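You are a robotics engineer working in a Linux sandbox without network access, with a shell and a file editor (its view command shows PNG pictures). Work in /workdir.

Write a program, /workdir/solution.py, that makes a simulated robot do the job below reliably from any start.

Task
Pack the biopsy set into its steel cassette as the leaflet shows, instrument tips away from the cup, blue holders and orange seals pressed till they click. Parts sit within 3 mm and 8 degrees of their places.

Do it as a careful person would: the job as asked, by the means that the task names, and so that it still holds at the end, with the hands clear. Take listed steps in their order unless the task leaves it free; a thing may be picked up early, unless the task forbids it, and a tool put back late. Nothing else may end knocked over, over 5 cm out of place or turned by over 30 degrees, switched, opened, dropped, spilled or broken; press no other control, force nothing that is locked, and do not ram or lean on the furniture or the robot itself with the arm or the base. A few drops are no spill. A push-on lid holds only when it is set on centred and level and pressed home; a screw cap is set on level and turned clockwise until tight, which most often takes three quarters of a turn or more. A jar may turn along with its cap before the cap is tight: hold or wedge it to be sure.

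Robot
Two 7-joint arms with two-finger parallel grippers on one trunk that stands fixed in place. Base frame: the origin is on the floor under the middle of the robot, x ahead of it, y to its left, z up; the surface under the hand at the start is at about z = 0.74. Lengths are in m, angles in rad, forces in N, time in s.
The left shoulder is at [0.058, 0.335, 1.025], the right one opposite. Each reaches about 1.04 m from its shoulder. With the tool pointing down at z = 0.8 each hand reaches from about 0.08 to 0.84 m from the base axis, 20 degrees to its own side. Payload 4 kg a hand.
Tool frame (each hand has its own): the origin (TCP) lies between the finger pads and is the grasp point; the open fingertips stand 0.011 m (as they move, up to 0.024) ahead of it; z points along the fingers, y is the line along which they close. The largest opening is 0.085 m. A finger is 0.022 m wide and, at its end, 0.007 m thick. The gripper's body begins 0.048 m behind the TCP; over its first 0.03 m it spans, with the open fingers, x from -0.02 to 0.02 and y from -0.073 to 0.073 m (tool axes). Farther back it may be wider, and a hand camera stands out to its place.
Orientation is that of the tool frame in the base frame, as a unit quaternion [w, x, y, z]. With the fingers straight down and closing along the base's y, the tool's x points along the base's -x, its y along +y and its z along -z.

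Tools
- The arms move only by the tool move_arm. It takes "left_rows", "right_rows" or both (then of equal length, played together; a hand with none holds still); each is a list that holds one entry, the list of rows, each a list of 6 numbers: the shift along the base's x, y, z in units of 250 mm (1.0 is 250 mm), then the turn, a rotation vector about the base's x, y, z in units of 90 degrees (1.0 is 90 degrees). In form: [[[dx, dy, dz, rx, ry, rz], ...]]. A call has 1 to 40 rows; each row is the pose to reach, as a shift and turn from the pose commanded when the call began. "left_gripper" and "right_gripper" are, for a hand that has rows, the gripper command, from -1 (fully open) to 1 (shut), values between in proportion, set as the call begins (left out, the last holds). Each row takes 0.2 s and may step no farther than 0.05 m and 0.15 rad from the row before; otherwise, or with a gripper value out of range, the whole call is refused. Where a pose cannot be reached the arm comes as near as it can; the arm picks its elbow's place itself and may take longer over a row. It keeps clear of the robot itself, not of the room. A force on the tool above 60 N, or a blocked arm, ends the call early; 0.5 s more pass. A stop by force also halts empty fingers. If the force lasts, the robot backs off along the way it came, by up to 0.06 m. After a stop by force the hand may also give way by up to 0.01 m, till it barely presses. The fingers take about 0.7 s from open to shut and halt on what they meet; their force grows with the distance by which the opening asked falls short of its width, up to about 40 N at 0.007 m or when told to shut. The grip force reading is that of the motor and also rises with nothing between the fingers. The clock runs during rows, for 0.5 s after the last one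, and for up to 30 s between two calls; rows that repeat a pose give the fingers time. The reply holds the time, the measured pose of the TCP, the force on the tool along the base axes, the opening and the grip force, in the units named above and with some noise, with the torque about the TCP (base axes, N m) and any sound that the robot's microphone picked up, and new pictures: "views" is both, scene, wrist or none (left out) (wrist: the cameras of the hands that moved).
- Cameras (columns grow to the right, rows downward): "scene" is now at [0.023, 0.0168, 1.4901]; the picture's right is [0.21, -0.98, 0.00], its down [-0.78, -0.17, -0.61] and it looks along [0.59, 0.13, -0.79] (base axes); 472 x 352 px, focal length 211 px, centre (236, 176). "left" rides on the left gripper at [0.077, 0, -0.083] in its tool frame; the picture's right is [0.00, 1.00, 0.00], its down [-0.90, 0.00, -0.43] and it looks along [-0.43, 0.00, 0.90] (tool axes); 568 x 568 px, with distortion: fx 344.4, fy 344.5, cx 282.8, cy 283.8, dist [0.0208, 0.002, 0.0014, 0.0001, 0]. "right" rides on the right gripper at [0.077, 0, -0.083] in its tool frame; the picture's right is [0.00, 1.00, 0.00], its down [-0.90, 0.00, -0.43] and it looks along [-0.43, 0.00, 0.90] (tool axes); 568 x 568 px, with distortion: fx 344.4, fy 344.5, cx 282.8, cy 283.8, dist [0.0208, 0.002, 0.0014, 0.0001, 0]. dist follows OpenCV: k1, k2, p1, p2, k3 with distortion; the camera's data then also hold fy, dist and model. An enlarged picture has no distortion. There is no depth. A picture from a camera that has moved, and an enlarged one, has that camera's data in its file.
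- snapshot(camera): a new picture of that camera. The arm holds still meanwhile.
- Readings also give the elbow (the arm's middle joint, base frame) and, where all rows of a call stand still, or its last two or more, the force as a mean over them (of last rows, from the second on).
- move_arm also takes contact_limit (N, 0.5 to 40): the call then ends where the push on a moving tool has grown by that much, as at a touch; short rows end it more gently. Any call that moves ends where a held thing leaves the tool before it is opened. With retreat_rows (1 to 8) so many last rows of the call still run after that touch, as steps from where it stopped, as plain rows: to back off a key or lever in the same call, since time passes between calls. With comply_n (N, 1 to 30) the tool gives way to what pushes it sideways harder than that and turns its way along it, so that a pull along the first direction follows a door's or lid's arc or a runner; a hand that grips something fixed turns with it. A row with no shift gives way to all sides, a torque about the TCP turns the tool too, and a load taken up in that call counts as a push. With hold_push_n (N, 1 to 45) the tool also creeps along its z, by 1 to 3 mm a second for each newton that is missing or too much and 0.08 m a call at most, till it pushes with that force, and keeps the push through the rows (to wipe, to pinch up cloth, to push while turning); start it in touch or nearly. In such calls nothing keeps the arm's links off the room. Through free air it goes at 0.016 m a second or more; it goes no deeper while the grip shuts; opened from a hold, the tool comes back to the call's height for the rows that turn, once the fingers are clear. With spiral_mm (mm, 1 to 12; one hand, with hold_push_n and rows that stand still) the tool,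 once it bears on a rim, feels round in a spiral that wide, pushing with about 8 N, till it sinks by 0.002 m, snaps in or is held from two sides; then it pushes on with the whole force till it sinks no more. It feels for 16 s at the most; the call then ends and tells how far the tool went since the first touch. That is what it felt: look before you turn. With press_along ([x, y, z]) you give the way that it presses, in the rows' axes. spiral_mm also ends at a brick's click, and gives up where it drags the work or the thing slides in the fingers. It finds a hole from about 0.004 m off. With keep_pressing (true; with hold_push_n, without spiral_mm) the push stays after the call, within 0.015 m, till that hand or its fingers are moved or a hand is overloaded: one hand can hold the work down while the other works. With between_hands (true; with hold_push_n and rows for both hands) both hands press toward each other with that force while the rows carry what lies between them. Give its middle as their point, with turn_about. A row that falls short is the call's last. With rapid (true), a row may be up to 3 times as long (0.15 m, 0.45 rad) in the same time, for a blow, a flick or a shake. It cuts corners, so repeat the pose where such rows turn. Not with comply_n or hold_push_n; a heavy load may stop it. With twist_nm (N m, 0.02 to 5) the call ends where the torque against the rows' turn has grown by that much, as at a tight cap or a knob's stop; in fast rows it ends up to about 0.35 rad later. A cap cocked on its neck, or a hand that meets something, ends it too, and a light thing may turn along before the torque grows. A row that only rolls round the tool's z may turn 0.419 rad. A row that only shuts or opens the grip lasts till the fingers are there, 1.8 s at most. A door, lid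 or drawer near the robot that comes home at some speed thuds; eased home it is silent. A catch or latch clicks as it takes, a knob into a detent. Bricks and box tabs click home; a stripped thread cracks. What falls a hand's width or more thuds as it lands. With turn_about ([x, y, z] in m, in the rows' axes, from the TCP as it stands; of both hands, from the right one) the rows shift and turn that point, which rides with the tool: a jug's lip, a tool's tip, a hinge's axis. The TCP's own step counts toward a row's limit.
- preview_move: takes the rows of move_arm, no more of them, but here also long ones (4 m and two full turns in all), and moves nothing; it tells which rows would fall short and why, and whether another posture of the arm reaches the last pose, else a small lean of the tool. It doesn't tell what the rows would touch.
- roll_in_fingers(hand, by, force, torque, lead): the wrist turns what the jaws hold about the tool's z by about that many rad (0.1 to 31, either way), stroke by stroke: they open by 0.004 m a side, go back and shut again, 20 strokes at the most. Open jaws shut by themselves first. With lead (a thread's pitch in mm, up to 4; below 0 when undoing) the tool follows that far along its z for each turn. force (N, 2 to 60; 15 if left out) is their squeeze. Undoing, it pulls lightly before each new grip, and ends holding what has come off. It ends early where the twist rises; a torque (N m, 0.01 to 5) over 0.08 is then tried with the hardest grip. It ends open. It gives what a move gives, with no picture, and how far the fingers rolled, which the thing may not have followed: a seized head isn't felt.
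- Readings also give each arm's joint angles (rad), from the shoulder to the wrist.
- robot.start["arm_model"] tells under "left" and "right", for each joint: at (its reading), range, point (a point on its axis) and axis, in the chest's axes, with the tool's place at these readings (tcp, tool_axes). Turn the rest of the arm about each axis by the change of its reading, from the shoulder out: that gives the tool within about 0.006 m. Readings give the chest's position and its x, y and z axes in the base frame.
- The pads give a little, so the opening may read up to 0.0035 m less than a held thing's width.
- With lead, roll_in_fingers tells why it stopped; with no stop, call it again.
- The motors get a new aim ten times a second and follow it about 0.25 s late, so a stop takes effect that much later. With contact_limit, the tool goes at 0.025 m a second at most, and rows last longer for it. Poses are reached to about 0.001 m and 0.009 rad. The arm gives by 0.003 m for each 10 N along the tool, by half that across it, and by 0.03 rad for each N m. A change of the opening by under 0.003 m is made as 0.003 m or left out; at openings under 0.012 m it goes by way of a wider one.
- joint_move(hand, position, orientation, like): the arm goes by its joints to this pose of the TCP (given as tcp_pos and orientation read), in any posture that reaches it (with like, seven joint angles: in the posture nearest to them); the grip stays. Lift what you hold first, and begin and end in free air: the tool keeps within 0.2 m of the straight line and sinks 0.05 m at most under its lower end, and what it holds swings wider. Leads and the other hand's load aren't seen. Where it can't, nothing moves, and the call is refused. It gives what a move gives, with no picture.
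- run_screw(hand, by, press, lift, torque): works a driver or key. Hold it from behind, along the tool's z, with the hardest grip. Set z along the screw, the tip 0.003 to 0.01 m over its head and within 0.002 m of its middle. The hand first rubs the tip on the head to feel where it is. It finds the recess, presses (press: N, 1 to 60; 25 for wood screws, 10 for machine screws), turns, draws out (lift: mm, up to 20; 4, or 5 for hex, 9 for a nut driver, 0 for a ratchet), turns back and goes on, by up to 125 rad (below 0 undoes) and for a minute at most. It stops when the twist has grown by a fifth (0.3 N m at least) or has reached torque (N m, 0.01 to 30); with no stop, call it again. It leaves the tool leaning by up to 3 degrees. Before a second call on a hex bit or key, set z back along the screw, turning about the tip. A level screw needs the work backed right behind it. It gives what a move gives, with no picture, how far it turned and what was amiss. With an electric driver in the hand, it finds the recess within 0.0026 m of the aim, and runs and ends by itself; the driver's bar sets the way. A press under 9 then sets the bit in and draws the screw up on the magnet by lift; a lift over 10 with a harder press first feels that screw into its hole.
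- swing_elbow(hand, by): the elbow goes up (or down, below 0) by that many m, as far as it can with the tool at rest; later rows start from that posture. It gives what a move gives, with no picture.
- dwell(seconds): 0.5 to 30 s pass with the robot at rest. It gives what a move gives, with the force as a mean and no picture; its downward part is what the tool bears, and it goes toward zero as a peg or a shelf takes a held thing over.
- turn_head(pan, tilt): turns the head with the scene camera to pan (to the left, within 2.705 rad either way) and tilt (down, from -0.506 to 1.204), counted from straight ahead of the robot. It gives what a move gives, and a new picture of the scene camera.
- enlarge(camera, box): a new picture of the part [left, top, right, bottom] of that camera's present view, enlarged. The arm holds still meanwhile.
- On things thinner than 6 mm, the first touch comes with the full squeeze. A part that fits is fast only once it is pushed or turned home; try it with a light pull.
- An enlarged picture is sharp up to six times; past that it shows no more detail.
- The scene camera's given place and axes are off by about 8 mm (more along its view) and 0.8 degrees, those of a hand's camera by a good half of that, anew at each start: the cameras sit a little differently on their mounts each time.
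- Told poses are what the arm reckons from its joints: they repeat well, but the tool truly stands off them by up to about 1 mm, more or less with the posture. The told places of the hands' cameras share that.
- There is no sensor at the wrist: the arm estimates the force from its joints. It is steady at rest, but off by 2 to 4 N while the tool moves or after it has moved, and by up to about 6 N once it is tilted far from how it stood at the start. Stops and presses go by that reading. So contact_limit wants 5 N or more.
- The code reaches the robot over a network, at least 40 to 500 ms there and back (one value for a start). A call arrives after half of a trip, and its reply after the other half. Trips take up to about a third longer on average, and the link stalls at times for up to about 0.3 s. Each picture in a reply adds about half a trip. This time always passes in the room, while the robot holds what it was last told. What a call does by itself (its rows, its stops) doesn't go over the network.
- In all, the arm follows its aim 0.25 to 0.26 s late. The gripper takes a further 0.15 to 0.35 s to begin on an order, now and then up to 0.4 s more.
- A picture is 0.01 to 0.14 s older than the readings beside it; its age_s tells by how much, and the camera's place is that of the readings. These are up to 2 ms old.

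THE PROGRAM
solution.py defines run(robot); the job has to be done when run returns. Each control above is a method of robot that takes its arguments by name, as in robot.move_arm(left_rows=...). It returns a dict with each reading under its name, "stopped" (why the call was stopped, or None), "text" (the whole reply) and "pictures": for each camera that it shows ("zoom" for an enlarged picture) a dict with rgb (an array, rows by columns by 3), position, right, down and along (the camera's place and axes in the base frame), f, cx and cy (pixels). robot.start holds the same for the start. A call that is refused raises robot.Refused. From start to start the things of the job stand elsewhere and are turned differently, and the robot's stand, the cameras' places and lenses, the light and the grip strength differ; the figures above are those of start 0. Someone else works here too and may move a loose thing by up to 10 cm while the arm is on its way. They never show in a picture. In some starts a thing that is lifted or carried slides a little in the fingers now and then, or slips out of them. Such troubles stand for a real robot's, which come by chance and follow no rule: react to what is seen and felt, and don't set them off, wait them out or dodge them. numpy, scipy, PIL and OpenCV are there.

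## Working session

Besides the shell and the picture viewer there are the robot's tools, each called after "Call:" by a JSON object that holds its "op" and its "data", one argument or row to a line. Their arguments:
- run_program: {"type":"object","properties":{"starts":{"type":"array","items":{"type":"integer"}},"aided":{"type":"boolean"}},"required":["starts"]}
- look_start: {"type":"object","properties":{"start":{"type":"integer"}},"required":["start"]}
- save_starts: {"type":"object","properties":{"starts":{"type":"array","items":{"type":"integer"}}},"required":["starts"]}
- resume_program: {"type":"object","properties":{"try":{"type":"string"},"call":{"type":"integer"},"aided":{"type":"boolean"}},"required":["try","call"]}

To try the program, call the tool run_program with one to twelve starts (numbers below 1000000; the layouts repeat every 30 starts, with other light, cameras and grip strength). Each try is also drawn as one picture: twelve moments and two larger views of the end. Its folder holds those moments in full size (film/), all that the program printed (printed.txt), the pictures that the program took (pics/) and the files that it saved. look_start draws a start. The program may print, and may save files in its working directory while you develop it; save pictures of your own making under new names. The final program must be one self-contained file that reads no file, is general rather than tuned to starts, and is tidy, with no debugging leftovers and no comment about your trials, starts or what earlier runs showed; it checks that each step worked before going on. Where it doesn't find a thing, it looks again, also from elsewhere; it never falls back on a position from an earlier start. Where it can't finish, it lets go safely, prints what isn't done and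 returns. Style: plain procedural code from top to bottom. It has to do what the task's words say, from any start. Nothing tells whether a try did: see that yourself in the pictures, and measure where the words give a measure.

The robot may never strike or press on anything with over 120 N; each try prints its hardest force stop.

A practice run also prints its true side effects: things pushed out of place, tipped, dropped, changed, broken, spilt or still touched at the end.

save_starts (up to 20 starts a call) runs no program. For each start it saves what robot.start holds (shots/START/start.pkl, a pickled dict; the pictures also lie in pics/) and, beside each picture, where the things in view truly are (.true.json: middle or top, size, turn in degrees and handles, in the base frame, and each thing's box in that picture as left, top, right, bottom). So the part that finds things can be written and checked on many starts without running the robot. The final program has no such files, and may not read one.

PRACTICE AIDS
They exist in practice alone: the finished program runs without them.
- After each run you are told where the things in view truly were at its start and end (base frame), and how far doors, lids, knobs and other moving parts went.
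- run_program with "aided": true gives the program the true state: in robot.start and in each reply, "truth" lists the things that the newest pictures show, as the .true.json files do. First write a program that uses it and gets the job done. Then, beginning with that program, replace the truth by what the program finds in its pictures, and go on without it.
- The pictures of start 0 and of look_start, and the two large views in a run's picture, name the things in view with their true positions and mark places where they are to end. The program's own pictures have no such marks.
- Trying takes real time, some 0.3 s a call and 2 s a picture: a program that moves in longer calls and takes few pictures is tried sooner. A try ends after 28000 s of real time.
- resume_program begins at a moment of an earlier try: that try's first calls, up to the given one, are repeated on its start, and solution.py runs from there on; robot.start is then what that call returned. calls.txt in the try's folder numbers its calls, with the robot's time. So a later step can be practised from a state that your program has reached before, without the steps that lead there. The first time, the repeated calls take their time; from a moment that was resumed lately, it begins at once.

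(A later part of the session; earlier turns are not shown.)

```bash
cd /workdir; ls; wc -l src/*; cat build.sh; cat src/a_base.py src/b_shapes.py
```

```text
__pycache__
build.sh
cal1.py
cal2.py
cal3.py
cal4.py
cal5.py
cas6.pkl
det1.py
dev.py
e.py
fit1.py
fix10.py
leaf1.py
lib0.py
m.png
m1.png
m2.png
meas1.py
meas2.py
meas3.py
meas4.py
meas5.py
mont.py
off.py
pics
runs
shots
solution.py
src
start0
tab.py
tab2.py
vm.py
   87 src/a_base.py
  135 src/b_shapes.py
  231 src/c_arm.py
  179 src/d_cam.py
  240 src/e_see.py
   36 src/t_capture.py
  908 total
#!/bin/bash
cd /workdir
if [ "$1" = "-f" ]; then cat src/[a-s]_*.py src/z_run.py | grep -v '#D$' > solution.py
else cat src/[a-s]_*.py src/${1:-z_run.py} > solution.py; fi
python3 -m py_compile solution.py && wc -l solution.py
"""Packs the biopsy set into its cassette in the order of the leaflet.

Poses are 4 x 4 matrices in the base frame and lengths are in m; shapes are written in mm.
"""
import itertools
import pickle, time  #D

import cv2
import numpy as np
from scipy.optimize import least_squares
from scipy.spatial import ConvexHull, cKDTree
from scipy.spatial.transform import Rotation

MM = 0.001
X, Y, Z = np.eye(3)
HANDS = ("left", "right")
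SIDE = {"left": 1, "right": -1}

state = {}


class Trouble(Exception):
    """A step did not work out and has to be tried afresh."""


def note(*words):  #D
    with open("log.txt", "a") as f:  #D
        print("%6.1f" % state.get("reply", {}).get("time", 0), "%5.0f" % time.process_time(), *words, file=f)  #D
def brief(pose):  #D
    return "%s %s" % (np.round(pose[:3, 3] / MM, 1).tolist(), np.round(np.degrees(rotvec(pose)), 1).tolist())  #D
# ---------------------------------------------------------------- geometry

def shift(x=0.0, y=0.0, z=0.0):
    pose = np.eye(4)
    pose[:3, 3] = x, y, z
    return pose


def spin(vector):
    pose = np.eye(4)
    pose[:3, :3] = cv2.Rodrigues(np.asarray(vector, float))[0]
    return pose


def turn(axis, degrees):
    return spin(axis * np.radians(degrees))


def rotvec(pose):
    return Rotation.from_matrix(pose[:3, :3]).as_rotvec()


def inverse(pose):
    return np.linalg.inv(pose)


def apply(pose, points):
    return points @ pose[:3, :3].T + pose[:3, 3]


def placed_at(pose, point):
    pose = pose.copy()
    pose[:3, 3] = point
    return pose


def length(vectors):
    return np.linalg.norm(vectors, axis=-1)


def unit(vectors):
    return vectors / np.maximum(length(vectors), 1e-12)[..., None]


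def heading(vector):
    return np.degrees(np.arctan2(vector[1], vector[0]))


def angle_between(a, b):
    return np.degrees(np.arccos(np.clip(unit(a) @ unit(b), -1, 1)))


def nudge(step):
    """The small motion made of three shifts and a rotation vector."""
    return shift(*step[:3]) @ spin(step[3:6])


# ---------------------------------------------------------------- shapes: unions of convex solids

def solid(corners):
    """A convex solid: corners, face planes and points along the edges (place, direction, two normals)."""
    corners = np.array(corners, float) * MM
    hull = ConvexHull(corners)
    spacing = np.clip(np.ptp(corners, axis=0).max() / 45, 1.2 * MM, 6 * MM)
    edges = []
    for facet, neighbours in enumerate(hull.neighbors):
        for k, neighbour in enumerate(neighbours):
            n1, n2 = hull.equations[[facet, neighbour], :3]
            if neighbour > facet and n1 @ n2 < 0.9999:
                a, b = corners[np.delete(hull.simplices[facet], k)]
                count = round(length(b - a) / spacing)
                edges += [(a + (b - a) * (i + 0.5) / count, unit(b - a), n1, n2) for i in range(count)]
    return {"corners": corners, "planes": np.unique(hull.equations.round(6), axis=0), "edges": np.array(edges)}


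def box(x, y, z):
    return solid(list(itertools.product(x, y, z)))


def slab(x, y, half_x, half_y, z):
    return box((x - half_x, x + half_x), (y - half_y, y + half_y), z)


def drum(*rings, x=0, y=0):
    """A solid of revolution through rings of (radius, height)."""
    sides = 16 if rings[0][0] < 6 else 32
    angles = np.arange(sides) * 2 * np.pi / sides
    return solid([(x + r * np.cos(a), y + r * np.sin(a), z) for r, z in rings for a in angles])


def disc(radius, z, x=0, y=0):
    """The rim of a hole in a face."""
    return drum((radius, z - 0.04), (radius, z + 0.04), x=x, y=y)


def shape(*solids, colour=None):
    """Joins solids, the first of which bears the colour, and drops the edges along their joints."""
    kept = []
    for piece in solids:
        edges = piece["edges"]
        for neighbour in solids:
            for normal in (2, 3):
                probe = np.c_[edges[:, 0] + 0.2 * MM * edges[:, normal], np.ones(len(edges))]
                buried = (probe @ neighbour["planes"].T).max(axis=1) < 0.01 * MM
                edges = edges[~buried | (np.ptp(piece["corners"][:, 2]) < 0.1 * MM)]
        kept.append(edges)
    corners = np.vstack([piece["corners"] for piece in solids])
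    return {"solids": solids, "edges": np.vstack(kept), "corners": corners, "colour": colour,
            "middle": solids[0]["corners"].mean(axis=0), "size": np.ptp(corners, axis=0).max()}


def tooth(left, right):
    profile = (left, 14), (right, 14), (right, 20), (right - 3, 23), (left + 3, 23), (left, 20)
    return solid([(x, y, z) for x, z in profile for y in (-6, 6)])


def bush(colour):
    return shape(drum((6.5, 16), (6.5, 29)), drum((5, 0), (5, 16)), disc(1.6, 29), colour=colour)


def instrument(colour, *tip):
    return shape(drum((6, -32.5), (7.3, -31), (7.3, 31), (6, 32.5)), drum((3, -54), (3, 54)), *tip, colour=colour)


BLUE = (50, 100, 148)
SHAPES = {
    "block": shape(slab(0, 0, 36, 12, (0, 15)), *[disc(5.4, 15, x) for x in (-25, 0, 25)], colour=BLUE),
    "bar": shape(slab(0, 0, 62, 6, (0, 14)),
                 *[tooth(max(x - 11.3, -62), min(x + 11.3, 62)) for x in range(-60, 61, 30)], colour=BLUE),
    "red probe": instrument((150, 35, 35), drum((1.3, 54), (1.3, 64)), drum((2.4, 64), (2.4, 69))),
    "yellow obturator": instrument((190, 150, 30), drum((3, 54), (3, 61), (1.2, 69))),
    "green tamper": instrument((35, 115, 55), drum((1.7, 54), (1.7, 65)), drum((4.5, 65), (4.5, 69))),
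    "purple gauge": instrument((105, 70, 140), drum((5, 54.5), (5, 59.5)), drum((1.2, 59.5), (1.2, 69))),
    "white bush": bush((180, 177, 171)),
    "black bush": bush((36, 36, 36)),
    "pink bush": bush((158, 104, 120)),
    "vial": shape(drum((8, 21.5), (8, 32)), drum((7, 0), (7, 21.5)), colour=(95, 67, 48)),
    "cup": shape(drum((18, 0), (18, 28)), disc(15, 28), colour=(130, 130, 130)),
    "seal": shape(drum((9, 0), (9, 15.5), (7.5, 17)), disc(3.7, 0), colour=(160, 85, 36)),
    "lid": shape(slab(0, 0, 30, 7, (3, 21)), slab(0, 0, 118, 73, (0, 3)), slab(0, 0, 114, 69, (2.96, 3.04)),
                 *[disc(r, 3, x) for r in (4.2, 8.5) for x in (-130, 130)], colour=(50, 103, 105)),
    "floor": shape(slab(0, 0, 73, 118, (-4, 0)), slab(0, 78, 65.5, 9.2, (0, 4)), slab(0, -6, 65.5, 9.2, (0, 4)),
                   slab(-24, -86, 39.5, 15.4, (0, 4)), drum((21.3, 0), (21.3, 5.3), x=42, y=-74),
                   drum((10, 0), (10, 9.3), x=-20, y=-50)),
    "walls": shape(*[piece for s in (-1, 1) for piece in (
        slab(71.5 * s, 0, 1.5, 118, (0, 35.5)), slab(0, 116.5 * s, 70, 1.5, (0, 35.5)),
        slab(0, 130 * s, 14, 12, (27, 33)), drum((3.3, 33), (3.3, 46), (2.1, 49.3), y=130 * s))]),
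    "board": shape(slab(0, 0, 170, 290, (0, 8)), slab(25, -225, 11, 51, (8, 18)), slab(-47, -226, 13, 13, (8, 18)),
                   slab(-116.5, 221, 6, 65, (8, 31)), slab(-32, 221, 6, 65, (8, 31)),
                   *[piece for s in (-1, 1) for piece in (
                       slab(-83, 68 * s, 48, 4, (8, 16)), slab(80, 122 * s, 25, 3, (8, 16)),
                       slab(3, 88 * s, 3, 14, (8, 16)), slab(157, 88 * s, 3, 14, (8, 16)))]),
    "leaflet": shape(solid([(x, y, z) for x, z in ((0, 0), (193, 0), (134, 265)) for y in (-210, 210)])),
    "table": shape(slab(0, 0, 900, 1200, (-50, 0)), slab(680, 0, 300, 1200, (0, 150))),
    "finger": shape(box((-11, 11), (0, 7.5), (-38, 0)),
                    solid([(x, y, z) for x in (-11, 11) for y, z in ((7, -2), (14, -7), (16, -40), (7, -40))]),
                    solid([(x * w, y, z) for x in (-1, 1) for w, y, z in (
                        (14, 7, -38), (14, 16, -38), (14, 33, -46), (20, 48, -100), (20, 7, -100))])),
    "palm": shape(slab(0, 0, 20, 42, (-92, -48)), drum((43, -380), (43, -92)), slab(-43, 0, 13, 22, (-125, -78)),
                  slab(81, 0, 19, 24, (-118, -79)), slab(60, 0, 22, 48, (-182, -120))),
}
INSTRUMENTS = ("purple gauge", "green tamper", "yellow obturator", "red probe")
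KIND = {"block": "block", "bar": "bar", **{name: "instrument" for name in INSTRUMENTS},
        "white bush": "bush", "black bush": "bush", "pink bush": "bush",
        "vial": "vial", "cup": "cup", "lid": "lid", "seal": "seal"}

# The ways a kind of part can rest, the right way up first, and the turn after which each looks the same.
UPRIGHT, LYING, ON_SIDE, INVERTED = np.eye(4), turn(Y, 90), turn(X, 90), turn(X, 180)
RESTS = {"block": [(UPRIGHT, 180), (ON_SIDE, 360), (INVERTED, 180)],
         "bar": [(UPRIGHT, 180), (ON_SIDE, 360)],
         "instrument": [(LYING, 360)],
         "bush": [(UPRIGHT, 1), (turn(Y, 86), 360), (INVERTED, 1)],
         "vial": [(UPRIGHT, 1), (turn(Y, 87), 360), (INVERTED, 1)],
         "cup": [(UPRIGHT, 1), (LYING, 360), (INVERTED, 1)],
         "seal": [(UPRIGHT, 1), (LYING, 360), (INVERTED, 1)],
         "lid": [(UPRIGHT, 180)]}


def seat(x, y, z, orientation=UPRIGHT):
    return shift(x * MM, y * MM, z * MM) @ orientation


# The leaflet's steps: part, its place in the cassette, how deep it goes in (mm) and the push it may need (N).
TIP_LEFT = turn(Z, 90) @ LYING
STEPS = [("block", seat(-24, -86, 0), 4, 45), ("bar", seat(0, 78, 0), 4, 45), ("bar", seat(0, -6, 0), 4, 45),
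         *[(name, seat(x, 36, 17, TIP_LEFT), 9, 0) for name, x in zip(INSTRUMENTS, (45, 15, -15, -45))],
         ("white bush", seat(-49, -86, 4), 11, 45), ("black bush", seat(-24, -86, 4), 11, 45),
         ("pink bush", seat(1, -86, 4), 11, 45), ("vial", seat(-20, -50, 0), 9.3, 0), ("cup", seat(42, -74, 0), 5.3, 0),
         ("lid", seat(0, 0, 35.5, turn(Z, 90)), 14, 0),
         ("seal", seat(0, 130, 38.5), 11, 45), ("seal", seat(0, -130, 38.5), 11, 45)]
```

```bash
cd /workdir; cat src/c_arm.py src/d_cam.py
```

```text
# ---------------------------------------------------------------- the arms

UPPER_ARM, FOREARM, WRIST = 0.421, 0.3145, 0.3095
JOINT_SIGNS = {"left": np.array([-1, 1, 1, 1, 1, 1, 1]), "right": np.array([1, 1, -1, 1, -1, 1, -1])}
DOWN = turn(X, 180)


def shoulder(hand):
    return np.array([0.06, 0.335 * SIDE[hand], 1.025])


def other(hand):
    return "left" if hand == "right" else "right"


def tool_from_joints(hand, joints):
    a = joints * JOINT_SIGNS[hand]
    pose = shift(*shoulder(hand))
    for i, link in enumerate((UPPER_ARM, FOREARM, WRIST)):
        pose = pose @ spin(Z * a[2 * i]) @ spin(Y * a[2 * i + 1]) @ shift(z=link)
    return pose @ spin(Z * (a[6] + np.pi))


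def postures(hand, tools):
    """Elbow-up joint angles for many tool poses, and how strained each is (inf: out of reach)."""
    span = tools[:, :3, 3] - WRIST * tools[:, :3, 2] - shoulder(hand)
    distance = length(span)
    bend = np.arccos(np.clip((distance ** 2 - UPPER_ARM ** 2 - FOREARM ** 2) / (2 * UPPER_ARM * FOREARM), -1, 1))
    joints, least = np.zeros((len(tools), 7)), np.full(len(tools), np.inf)
    for swivel in (0 * bend, 0 * bend + 0.6, 0 * bend - 0.6):
        ahead, aside = FOREARM * np.sin(bend) * np.cos(swivel), FOREARM * np.sin(bend) * np.sin(swivel)
        out = np.sqrt(np.maximum(length(span[:, :2]) ** 2 - aside ** 2, 1e-6))
        pan = np.arctan2(span[:, 1], span[:, 0]) - np.arctan2(aside, out)
        pitch = np.arctan2(out, span[:, 2]) - np.arctan2(ahead, UPPER_ARM + FOREARM * np.cos(bend))
        forearm = Rotation.from_euler("ZYZ", np.c_[pan, pitch, swivel]) * Rotation.from_rotvec(np.outer(bend, Y))
        m = (forearm.inv().as_matrix() @ tools[:, :3, :3] * [-1, -1, 1]).transpose(1, 2, 0)
        twist, flex, roll = np.arctan2(m[1, 2], m[0, 2]), np.arccos(np.clip(m[2, 2], -1, 1)), np.arctan2(m[2, 1], -m[2, 0])
        excess = np.maximum(np.c_[0.8 - bend, flex - 1.7, 0.5 - flex, abs(twist) - 1.5, abs(roll) - 2.2], 0)
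        cost = excess @ [4, 3, 6, 1.5, 2] + 0.4 * abs(swivel) + 0.05 * abs(roll)
        better = (cost < least) & (distance > 0.29) & (distance < 0.72)
        better &= (np.abs(np.c_[flex, twist, roll, pan]) < [1.95, 2.6, 2.8, 1.9]).all(axis=1)
        joints[better], least[better] = np.c_[pan, pitch, swivel, bend, twist, flex, roll][better], cost[better]
    return joints * JOINT_SIGNS[hand], least


def strain(hand, tool):
    return postures(hand, tool[None])[1][0]


def tool_pose(hand):
    w, x, y, z = state["reply"][hand + "_orientation"]
    return shift(*state["reply"][hand + "_tcp_pos"]) @ spin(Rotation.from_quat([x, y, z, w]).as_rotvec())


def opening(hand):
    return state["reply"][hand + "_gripper_width"]


def force(hand):
    return np.array(state["reply"][hand + "_ft_force"])


def take_reply(hand, reply, target):
    """Keeps the readings and the commanded pose; tells whether the call ran to its end."""
    state["reply"] = reply
    state["clicks"] += sum(line.startswith("heard") and ("snap" in line or "click" in line)
                           for line in reply["text"].splitlines())
    complete = not reply["stopped"] and "out of reach" not in reply["text"]
    state["aim"][hand] = target if complete else tool_pose(hand)
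    extra = [l[:230] for l in reply["text"].splitlines() if not l.startswith(("time", "left_", "right_", "chest", "head ", "left joints", "right joints"))]  #D
    note("    ", hand[0], brief(tool_pose(hand) @ DOWN), "err", np.round((tool_pose(hand) - target)[:3, 3] / MM, 1).tolist(), "F", force(hand).tolist(), "w", opening(hand), reply[hand + "_grasp_force"], *extra)  #D
    return complete


def move(hand, *targets, width=None, step=0.04, rest=0, **options):
    """Moves in straight lines through the targets; the fingers set off for the width at once."""
    path = [state["aim"][hand]]
    for target in targets or path[:1]:
        last = path[-1]
        way, swing = (target - last)[:3, 3], rotvec(target @ inverse(last))
        count = int(max(length(way) / step, length(swing) / 0.13)) + 1
        path += [placed_at(spin(swing * share) @ last, last[:3, 3] + way * share) for share in np.arange(1, count + 1) / count]
    path += path[-1:] * rest
    if width is not None:
        options[hand + "_gripper"] = float(np.clip(1 - 2 * width / 0.085, -1, 1))
    while len(path) > 1:
        rows = []
        for pose in path[1:41]:
            rows.append([*(pose - path[0])[:3, 3] / 0.25, *rotvec(pose @ inverse(path[0])) / (np.pi / 2)])
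            if length(rows[-1][3:]) > 1.5:
                break
        path = path[len(rows):]
        options[hand + "_rows"] = [np.array(rows).tolist()]
        if not take_reply(hand, state["robot"].move_arm(**options), path[0]):
            return False
    return True


def swing_to(hand, target):
    """Goes to a pose in free air by the joints."""
    x, y, z, w = Rotation.from_matrix(target[:3, :3]).as_quat().tolist()
    reply = state["robot"].joint_move(hand=hand, position=target[:3, 3].tolist(), orientation=[w, x, y, z],
                                      like=postures(hand, target[None])[0][0].tolist())
    return take_reply(hand, reply, target)


def outward(hand, point, lean, roll=0, sideways=0):
    """A tool orientation that leans away from the shoulder, with the camera on the far side."""
    return turn(Z, heading(point - shoulder(hand))) @ turn(Y, -lean) @ turn(X, sideways) @ turn(Z, roll) @ DOWN


# ---------------------------------------------------------------- keeping clear of things

def fingertip(width):
    """How far ahead of the TCP the fingertips stand."""
    return np.interp(width, [0, 0.036, 0.06, 0.085], [0.024, 0.023, 0.019, 0.0108])


def fingers(tool, width):
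    return [("finger", tool @ turn(Z, angle) @ shift(0, width / 2, fingertip(width))) for angle in (0, 180)]


def skin(name, spacing):
    """Points spread over the surface of a shape."""
    points = [SHAPES[name]["corners"], SHAPES[name]["edges"][::2, 0]]
    for piece in SHAPES[name]["solids"]:
        ranges = [np.arange(values.min() + spacing / 2, values.max(), spacing) for values in piece["corners"].T]
        grid = np.stack(np.meshgrid(*ranges), axis=-1).reshape(-1, 3)
        heights = grid @ piece["planes"][:, :3].T + piece["planes"][:, 3]
        height, normal = heights.max(axis=1), piece["planes"][heights.argmax(axis=1), :3]
        points.append((grid - height[:, None] * normal)[(height < 0) & (height > -spacing)])
    return np.vstack(points)


FINGER_SKIN, PALM_SKIN = skin("finger", 7 * MM), skin("palm", 14 * MM)


def gripper_points(width):
    return np.vstack([PALM_SKIN] + [apply(pose, FINGER_SKIN) for _, pose in fingers(np.eye(4), width)])


def fixtures():
    frames = {"table": "board", "board": "board", "floor": "cassette", "walls": "cassette", "leaflet": "leaflet"}
    return [(name, state[frame]) for name, frame in frames.items() if frame in state]


def packed_things():
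    return [(name, state["cassette"] @ pose) for name, pose in state["packed"]]


def surroundings(but=None):
    return fixtures() + packed_things() + [(part["name"], part["pose"]) for part in state["loose"] if part is not but]


def obstacles(things):
    """The things' solids, each drawn down to the ground: bounding boxes and planes."""
    bounds, planes = [], []
    for name, pose in things:
        for piece in SHAPES[name]["solids"]:
            corners, normals = apply(pose, piece["corners"]), piece["planes"][:, :3] @ pose[:3, :3].T
            normals[:, 2] = np.maximum(normals[:, 2], 0)
            normals = np.vstack([unit(normals[length(normals) > 0.05]), Z])
            bounds.append([[*corners.min(axis=0)[:2], 0], corners.max(axis=0)])
            planes.append((normals.T, (corners @ normals.T).max(axis=0)))
    return np.array(bounds).reshape(-1, 2, 3) + [[-15 * MM], [15 * MM]], planes


def gaps(points, solids):
    """How far the points stay from each solid near them; below zero they are inside."""
    bounds, planes = solids
    result = [15 * MM]
    for i in np.flatnonzero(((bounds[:, 0] < points.max(axis=0)) & (bounds[:, 1] > points.min(axis=0))).all(axis=1)):
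        near = points[points[:, 2] < bounds[i, 1, 2]]
        near = near[((near > bounds[i, 0]) & (near < bounds[i, 1])).all(axis=1)]
        if len(near):
            result.append((near @ planes[i][0] - planes[i][1]).max(axis=1).min())
    return np.array(result)


def held_pose(hand):
    return tool_pose(hand) @ state["held"][hand]["pose"]


def safe_way(hand, target, width):
    """Waypoints to a pose that turn the tool as its joints would and pass over or in front of things."""
    start, begin, end = state["aim"][hand], np.array(state["reply"][hand + "_joint angles"]), postures(hand, target[None])[0][0]
    count = int(max(length((target - start)[:3, 3]) / 0.03, np.abs(end - begin).max() / 0.15,
                    length(rotvec(target @ inverse(start))) / 0.11)) + 2
    errors = [rotvec(pose @ inverse(tool_from_joints(hand, joints))) for pose, joints in ((start, begin), (target, end))]
    way = np.array([placed_at(spin(errors[0] * (1 - s) + errors[1] * s) @ tool_from_joints(hand, begin * (1 - s) + end * s),
                              (start * (1 - s) + target * s)[:3, 3]) for s in np.linspace(0, 1, count)])
    body, idle = gripper_points(max(width, opening(hand))), other(hand)
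    if hand in state["held"]:
        held = state["held"][hand]
        body = np.vstack([body, apply(held["pose"], SHAPES[held["name"]]["edges"][:, 0])])
    solids = obstacles(surroundings() + [("palm", tool_pose(idle)), *fingers(tool_pose(idle), opening(idle))])
    for rise, back in sorted(itertools.product(np.arange(0, 0.33, 0.015), (0, 0.06, 0.12, 0.2)), key=sum):
        raised = way.copy()
        raised[:, 2, 3] = np.maximum(way[:, 2, 3], way[:, 2, 3].min() + rise)
        detour = raised.copy()
        detour[:, 0, 3] = np.minimum(way[:, 0, 3], way[:, 0, 3].max() - back)
        path = [raised[0], *detour, raised[-1]]
        if all(gaps(apply((a + b) / 2, body), solids).min() > 7 * MM and gaps(apply(b, body), solids).min() > 7 * MM
               for a, b in zip(path[:1] + path, path)):
            path = [start] + path + [target]
            return [b for a, b in zip(path, path[1:]) if not np.allclose(a, b, atol=1e-5)]
    raise Trouble("no clear way")


def travel(hand, target, width=None):
    """Brings a hand through free air to a pose."""
    way = safe_way(hand, target, width or 0)
    if not move(hand, *way, width=width):
        if state["reply"]["stopped"]:
            raise Trouble("stopped on the way")
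        note("    short of the way, going by joints")  #D
        above = shift(z=0.07) @ target
        if not (move(hand, shift(z=0.07) @ tool_pose(hand)) and swing_to(hand, above) and move(hand, target)):
            raise Trouble("out of reach")


def park(hand):
    spot = np.array([0.36, 0.52 * SIDE[hand], 1.03])
    if length(tool_pose(hand)[:3, 3] - spot) > 0.02:
        travel(hand, placed_at(outward(hand, spot, -5), spot))


def is_clear(hand, tool):
    return gaps(apply(tool, gripper_points(opening(hand))), obstacles(surroundings())).min() > 12 * MM


# ---------------------------------------------------------------- the hand cameras

HOLE_PITCH, HOLE_ROWS, ROWS_UNDER_RIBS = 11 * MM, np.array([5, 9]), (0, 8)


def told_camera(picture):
    axes = np.array([picture["right"], picture["down"], picture["along"]]).T
    return shift(*picture["position"]) @ spin(Rotation.from_matrix(axes).as_rotvec())


def project(view, points):
    local = apply(inverse(view["camera"]), points)
    return view["centre"] + view["f"] * local[..., :2] / np.maximum(local[..., 2:], 1e-3)


def cast(view, pixels, height):
    """Where the rays through these pixels meet a level plane."""
    pixels = np.atleast_2d(pixels)
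    rays = np.c_[(pixels - view["centre"]) / view["f"], np.ones(len(pixels))] @ view["camera"][:3, :3].T
    eye = view["camera"][:3, 3]
    return eye + rays * (height - eye[2]) / np.minimum(rays[:, 2:], -0.05)


def rectify(view, image, plane, half, pixel):
    """The picture as it falls on the x-y plane of a pose; that origin is the middle pixel."""
    count = np.round(np.multiply(half, [1, 1]) / pixel).astype(int)
    cells = np.array([[pixel, 0, -count[0] * pixel], [0, pixel, -count[1] * pixel], [0, 0, 0], [0, 0, 1]])
    lens = np.array([[view["f"], 0, view["centre"][0]], [0, view["f"], view["centre"][1]], [0, 0, 1]])
    excess = pixel / pixel_size(view, plane[:3, 3])
    if excess > 1.3:
        image = cv2.GaussianBlur(image, (0, 0), 0.4 * excess)
    return cv2.warpPerspective(image, lens @ (inverse(view["camera"]) @ plane)[:3] @ cells, tuple(2 * count + 1),
                               flags=cv2.INTER_LINEAR | cv2.WARP_INVERSE_MAP, borderMode=cv2.BORDER_REPLICATE)


def pixel_size(view, point):
    return length(point - view["camera"][:3, 3]) / view["f"]


def photo(hand, point, half):
    """Lets the arm come to rest and takes an enlarged picture that reaches `half` to each side of a point."""
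    state["reply"] = state["robot"].dwell(seconds=0.7)
    lens = state["robot"].start["pictures"][hand]
    size = lens["rgb"].shape[0]
    whole = {"camera": tool_pose(hand) @ state["mount"][hand] @ state["skew"][hand],
             "f": lens["f"], "centre": np.array([lens["cx"], lens["cy"]])}
    reach = np.clip(half * lens["f"] / apply(inverse(whole["camera"]), point)[2], size / 12, size / 2 - 4)
    middle = np.clip(project(whole, point), reach + 1, size - reach - 1)
    box = np.round([*middle - reach, *middle + reach]).astype(int).tolist()
    picture = state["robot"].enlarge(camera=hand, box=box)["pictures"]["zoom"]
    told = told_camera(picture)
    view = {"rgb": picture["rgb"] * state["balance"][hand], "told": told, "camera": told @ state["skew"][hand],
            "f": picture["f"], "centre": np.array([picture["cx"], picture["cy"]]),
            "tool": tool_pose(hand), "width": opening(hand)}
    state["shots"] = state.get("shots", 0) + 1  #D
    view["n"] = state["shots"]  #D
    pickle.dump({**view, "hand": hand, "rgb": picture["rgb"], "balance": state["balance"][hand], "truth": state["reply"].get("truth"), "time": state["reply"]["time"], "state": {k: state[k] for k in state if k not in ("robot", "reply")}}, open("v%03d.pkl" % view["n"], "wb"))  #D
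    note("    photo", view["n"], "dev %.2f" % np.degrees(length(rotvec(inverse(view["camera"]) @ whole["camera"]))))  #D
    return view


def camera_at(hand, orientation, eye):
    """The tool pose that brings the hand's camera to a point."""
    return placed_at(orientation, eye - apply(orientation, state["mount"][hand][:3, 3]))


def look_from(hand, eye):
    """Brings the camera to a point, looking down as squarely as reach and room allow."""
    park(other(hand))
    options = []
    for lean, back in itertools.product(range(-7, 49, 5), (0, 0.04, 0.08, 0.14)):
        tool = camera_at(hand, outward(hand, eye, lean), eye - back * X)
        options.append((strain(hand, tool) + abs(lean - 18) / 25 + 25 * back, len(options), tool))
    for cost, _, tool in sorted(options):
        if cost < np.inf and is_clear(hand, tool):
            return travel(hand, tool, width=0.085)
    raise Trouble("out of sight")


def floor_holes(view, floor, half):
    """Small round dark spots in the plane of the cassette's floor, as points of that plane."""
    pixel = 0.35 * MM
    grey = cv2.GaussianBlur(rectify(view, view["rgb"].mean(axis=2), floor, half, pixel), (0, 0), 0.8)
    ground = cv2.morphologyEx(grey, cv2.MORPH_CLOSE, cv2.getStructuringElement(cv2.MORPH_ELLIPSE, (15, 15)))
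    dark = 1 - grey / (ground + 1)
    _, _, stats, centres = cv2.connectedComponentsWithStats((dark > 0.25).astype(np.uint8))
    wide, high, area = stats[:, 2:].T
    good = (area > 30) & (area < 130) & (np.abs(wide - high) <= 2) & (area > 0.62 * wide * high)
    return np.c_[(centres[good] - np.array(grey.shape[::-1]) // 2) * pixel, np.zeros(good.sum())]


def grid_points(spots):
    """The spots that have two neighbours at the pitch of the grid and none nearer."""
    if len(spots) < 12:
        return spots[:0]
    gaps = cKDTree(spots).query(spots, 3)[0][:, 1:]
    return spots[(np.abs(gaps / HOLE_PITCH - 1) < 0.08).all(axis=1)]


def match_holes(view, floor):
    """Pairs the holes in a picture with the grid: their places on the floor and their pixels."""
    spots = grid_points(floor_holes(view, floor, (0.085, 0.125)))
    if len(spots) < 12:
        return None
    cells = spots[:, :2] / HOLE_PITCH
    seed = cells[np.argmin(length(cells - np.median(cells, axis=0)))]
    lattice = cells - seed + np.round(seed)
    for reach in (2.5, 4, 6, 9, 25):
        fits = (length(cells - seed) < reach) & (length(lattice - np.round(lattice)) < 0.25)
        if fits.sum() >= 12:
            warp = cv2.findHomography(cells[fits], np.round(lattice[fits]))[0]
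            lattice = lattice if warp is None else cv2.perspectiveTransform(cells[None], warp)[0]
    index, fits = np.round(lattice), length(lattice - np.round(lattice)) < 0.1
    best, best_score = None, 10
    for slip in itertools.product(range(-2, 3), repeat=2):
        holes = np.c_[(index - slip) * HOLE_PITCH, np.zeros(len(index))]
        kept = fits & (np.abs(index - slip) <= HOLE_ROWS).all(axis=1) & ~np.isin((index - slip)[:, 1], ROWS_UNDER_RIBS)
        kept &= ~hidden(apply(floor, holes), view["camera"][:3, 3], [("walls", floor)])
        score = kept.sum() - 2 * length(seed - np.round(seed) + slip)
        if score > best_score:
            best, best_score = (holes[kept], project(view, apply(floor, spots[kept]))), score
    return best


def find_cassette(hand):
    """Looks for the perforated floor from several places and returns its rough pose."""
    for x, y in ((0.6, 0.02), (0.6, 0.25), (0.6, -0.15), (0.42, 0.05)):
        look_from(hand, np.array([x, y, 1.12]))
        level = shift(x + 0.05, y, TABLE_HEIGHT + FLOOR_HEIGHT)
        spots = grid_points(floor_holes(photo(hand, level[:3, 3], 0.24), level, 0.26))
        if len(spots) > 60:
            spots = spots[length(spots - np.median(spots, axis=0)) < 0.14]
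            links = spots[cKDTree(spots).query(spots, 2)[1][:, 1]] - spots
            level = level @ spin(Z * np.angle(((links[:, 0] + 1j * links[:, 1]) ** 4).sum()) / 4)
            local = apply(inverse(placed_at(level, 0)), spots)
            return level @ shift(*np.percentile(local, [3, 97], axis=0).mean(axis=0))
    raise Trouble("the cassette is not to be seen")


def calibrate(hand):
    """Finds how the camera sits on its hand, and the cassette's pose, from views of the floor's holes."""
    floor, sights, guess = state["cassette"], [], np.zeros(10)
    spread = np.array([5 * MM] * 3 + [0.01] * 3 + [0.02, 0.02, 5 * MM, 0.1])

    def floor_for(x):
        return floor @ shift(*x[6:9]) @ spin(Z * x[9])

    def misfit(x):
        errors = [(project({**view, "camera": view["told"] @ nudge(x)}, apply(floor_for(x), holes)) - pixels).ravel()
                  * pixel_size(view, floor[:3, 3]) / MM / np.sqrt(len(holes)) for view, holes, pixels in sights]
        return np.concatenate(errors + [0.1 * x / spread])

    for lean, roll, sideways, distance in ((25, 0, 0, 0.33), (22, 80, 0, 0.27), (12, 130, 0, 0.3),
                                           (32, 0, 22, 0.25), (32, 0, -22, 0.27), (18, -85, 0, 0.26)):
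        for extra in (0, 6, 12, 18):
            orientation = outward(hand, floor[:3, 3], lean + extra, roll, sideways)
            sight = apply(orientation @ placed_at(state["mount"][hand], 0), unit(np.array([0, -0.12, 1])))
            tool = camera_at(hand, orientation, floor[:3, 3] - distance * sight)
            if strain(hand, tool) < 2.5:
                break
        else:
            continue
        travel(hand, tool)
        view = photo(hand, floor[:3, 3], 0.125)
        match = match_holes(view, floor_for(guess))
        if match is not None:
            sights.append((view, *match))
            guess = least_squares(misfit, guess, loss="soft_l1", f_scale=0.02, x_scale=spread).x
            state["skew"][hand] = nudge(guess)
            note("calib", len(match[0]), np.round(guess / MM, 1).tolist(), "rms", np.round(np.sqrt((misfit(guess)[:-10] ** 2).sum() / len(sights)), 3))  #D
    if len(sights) < 4:
        raise Trouble("too few views of the cassette's floor")
    state["cassette"] = floor_for(guess)
    view = {**sights[0][0], "camera": sights[0][0]["told"] @ state["skew"][hand]}
    steel = np.median(rectify(view, view["rgb"], state["cassette"], (0.05, 0.09), MM).reshape(-1, 3), axis=0)
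    state["balance"][hand] = state["balance"][hand] * steel.mean() / steel
    note("cassette", brief(state["cassette"]), "steel", steel, "skew", brief(state["skew"][hand]))  #D
```

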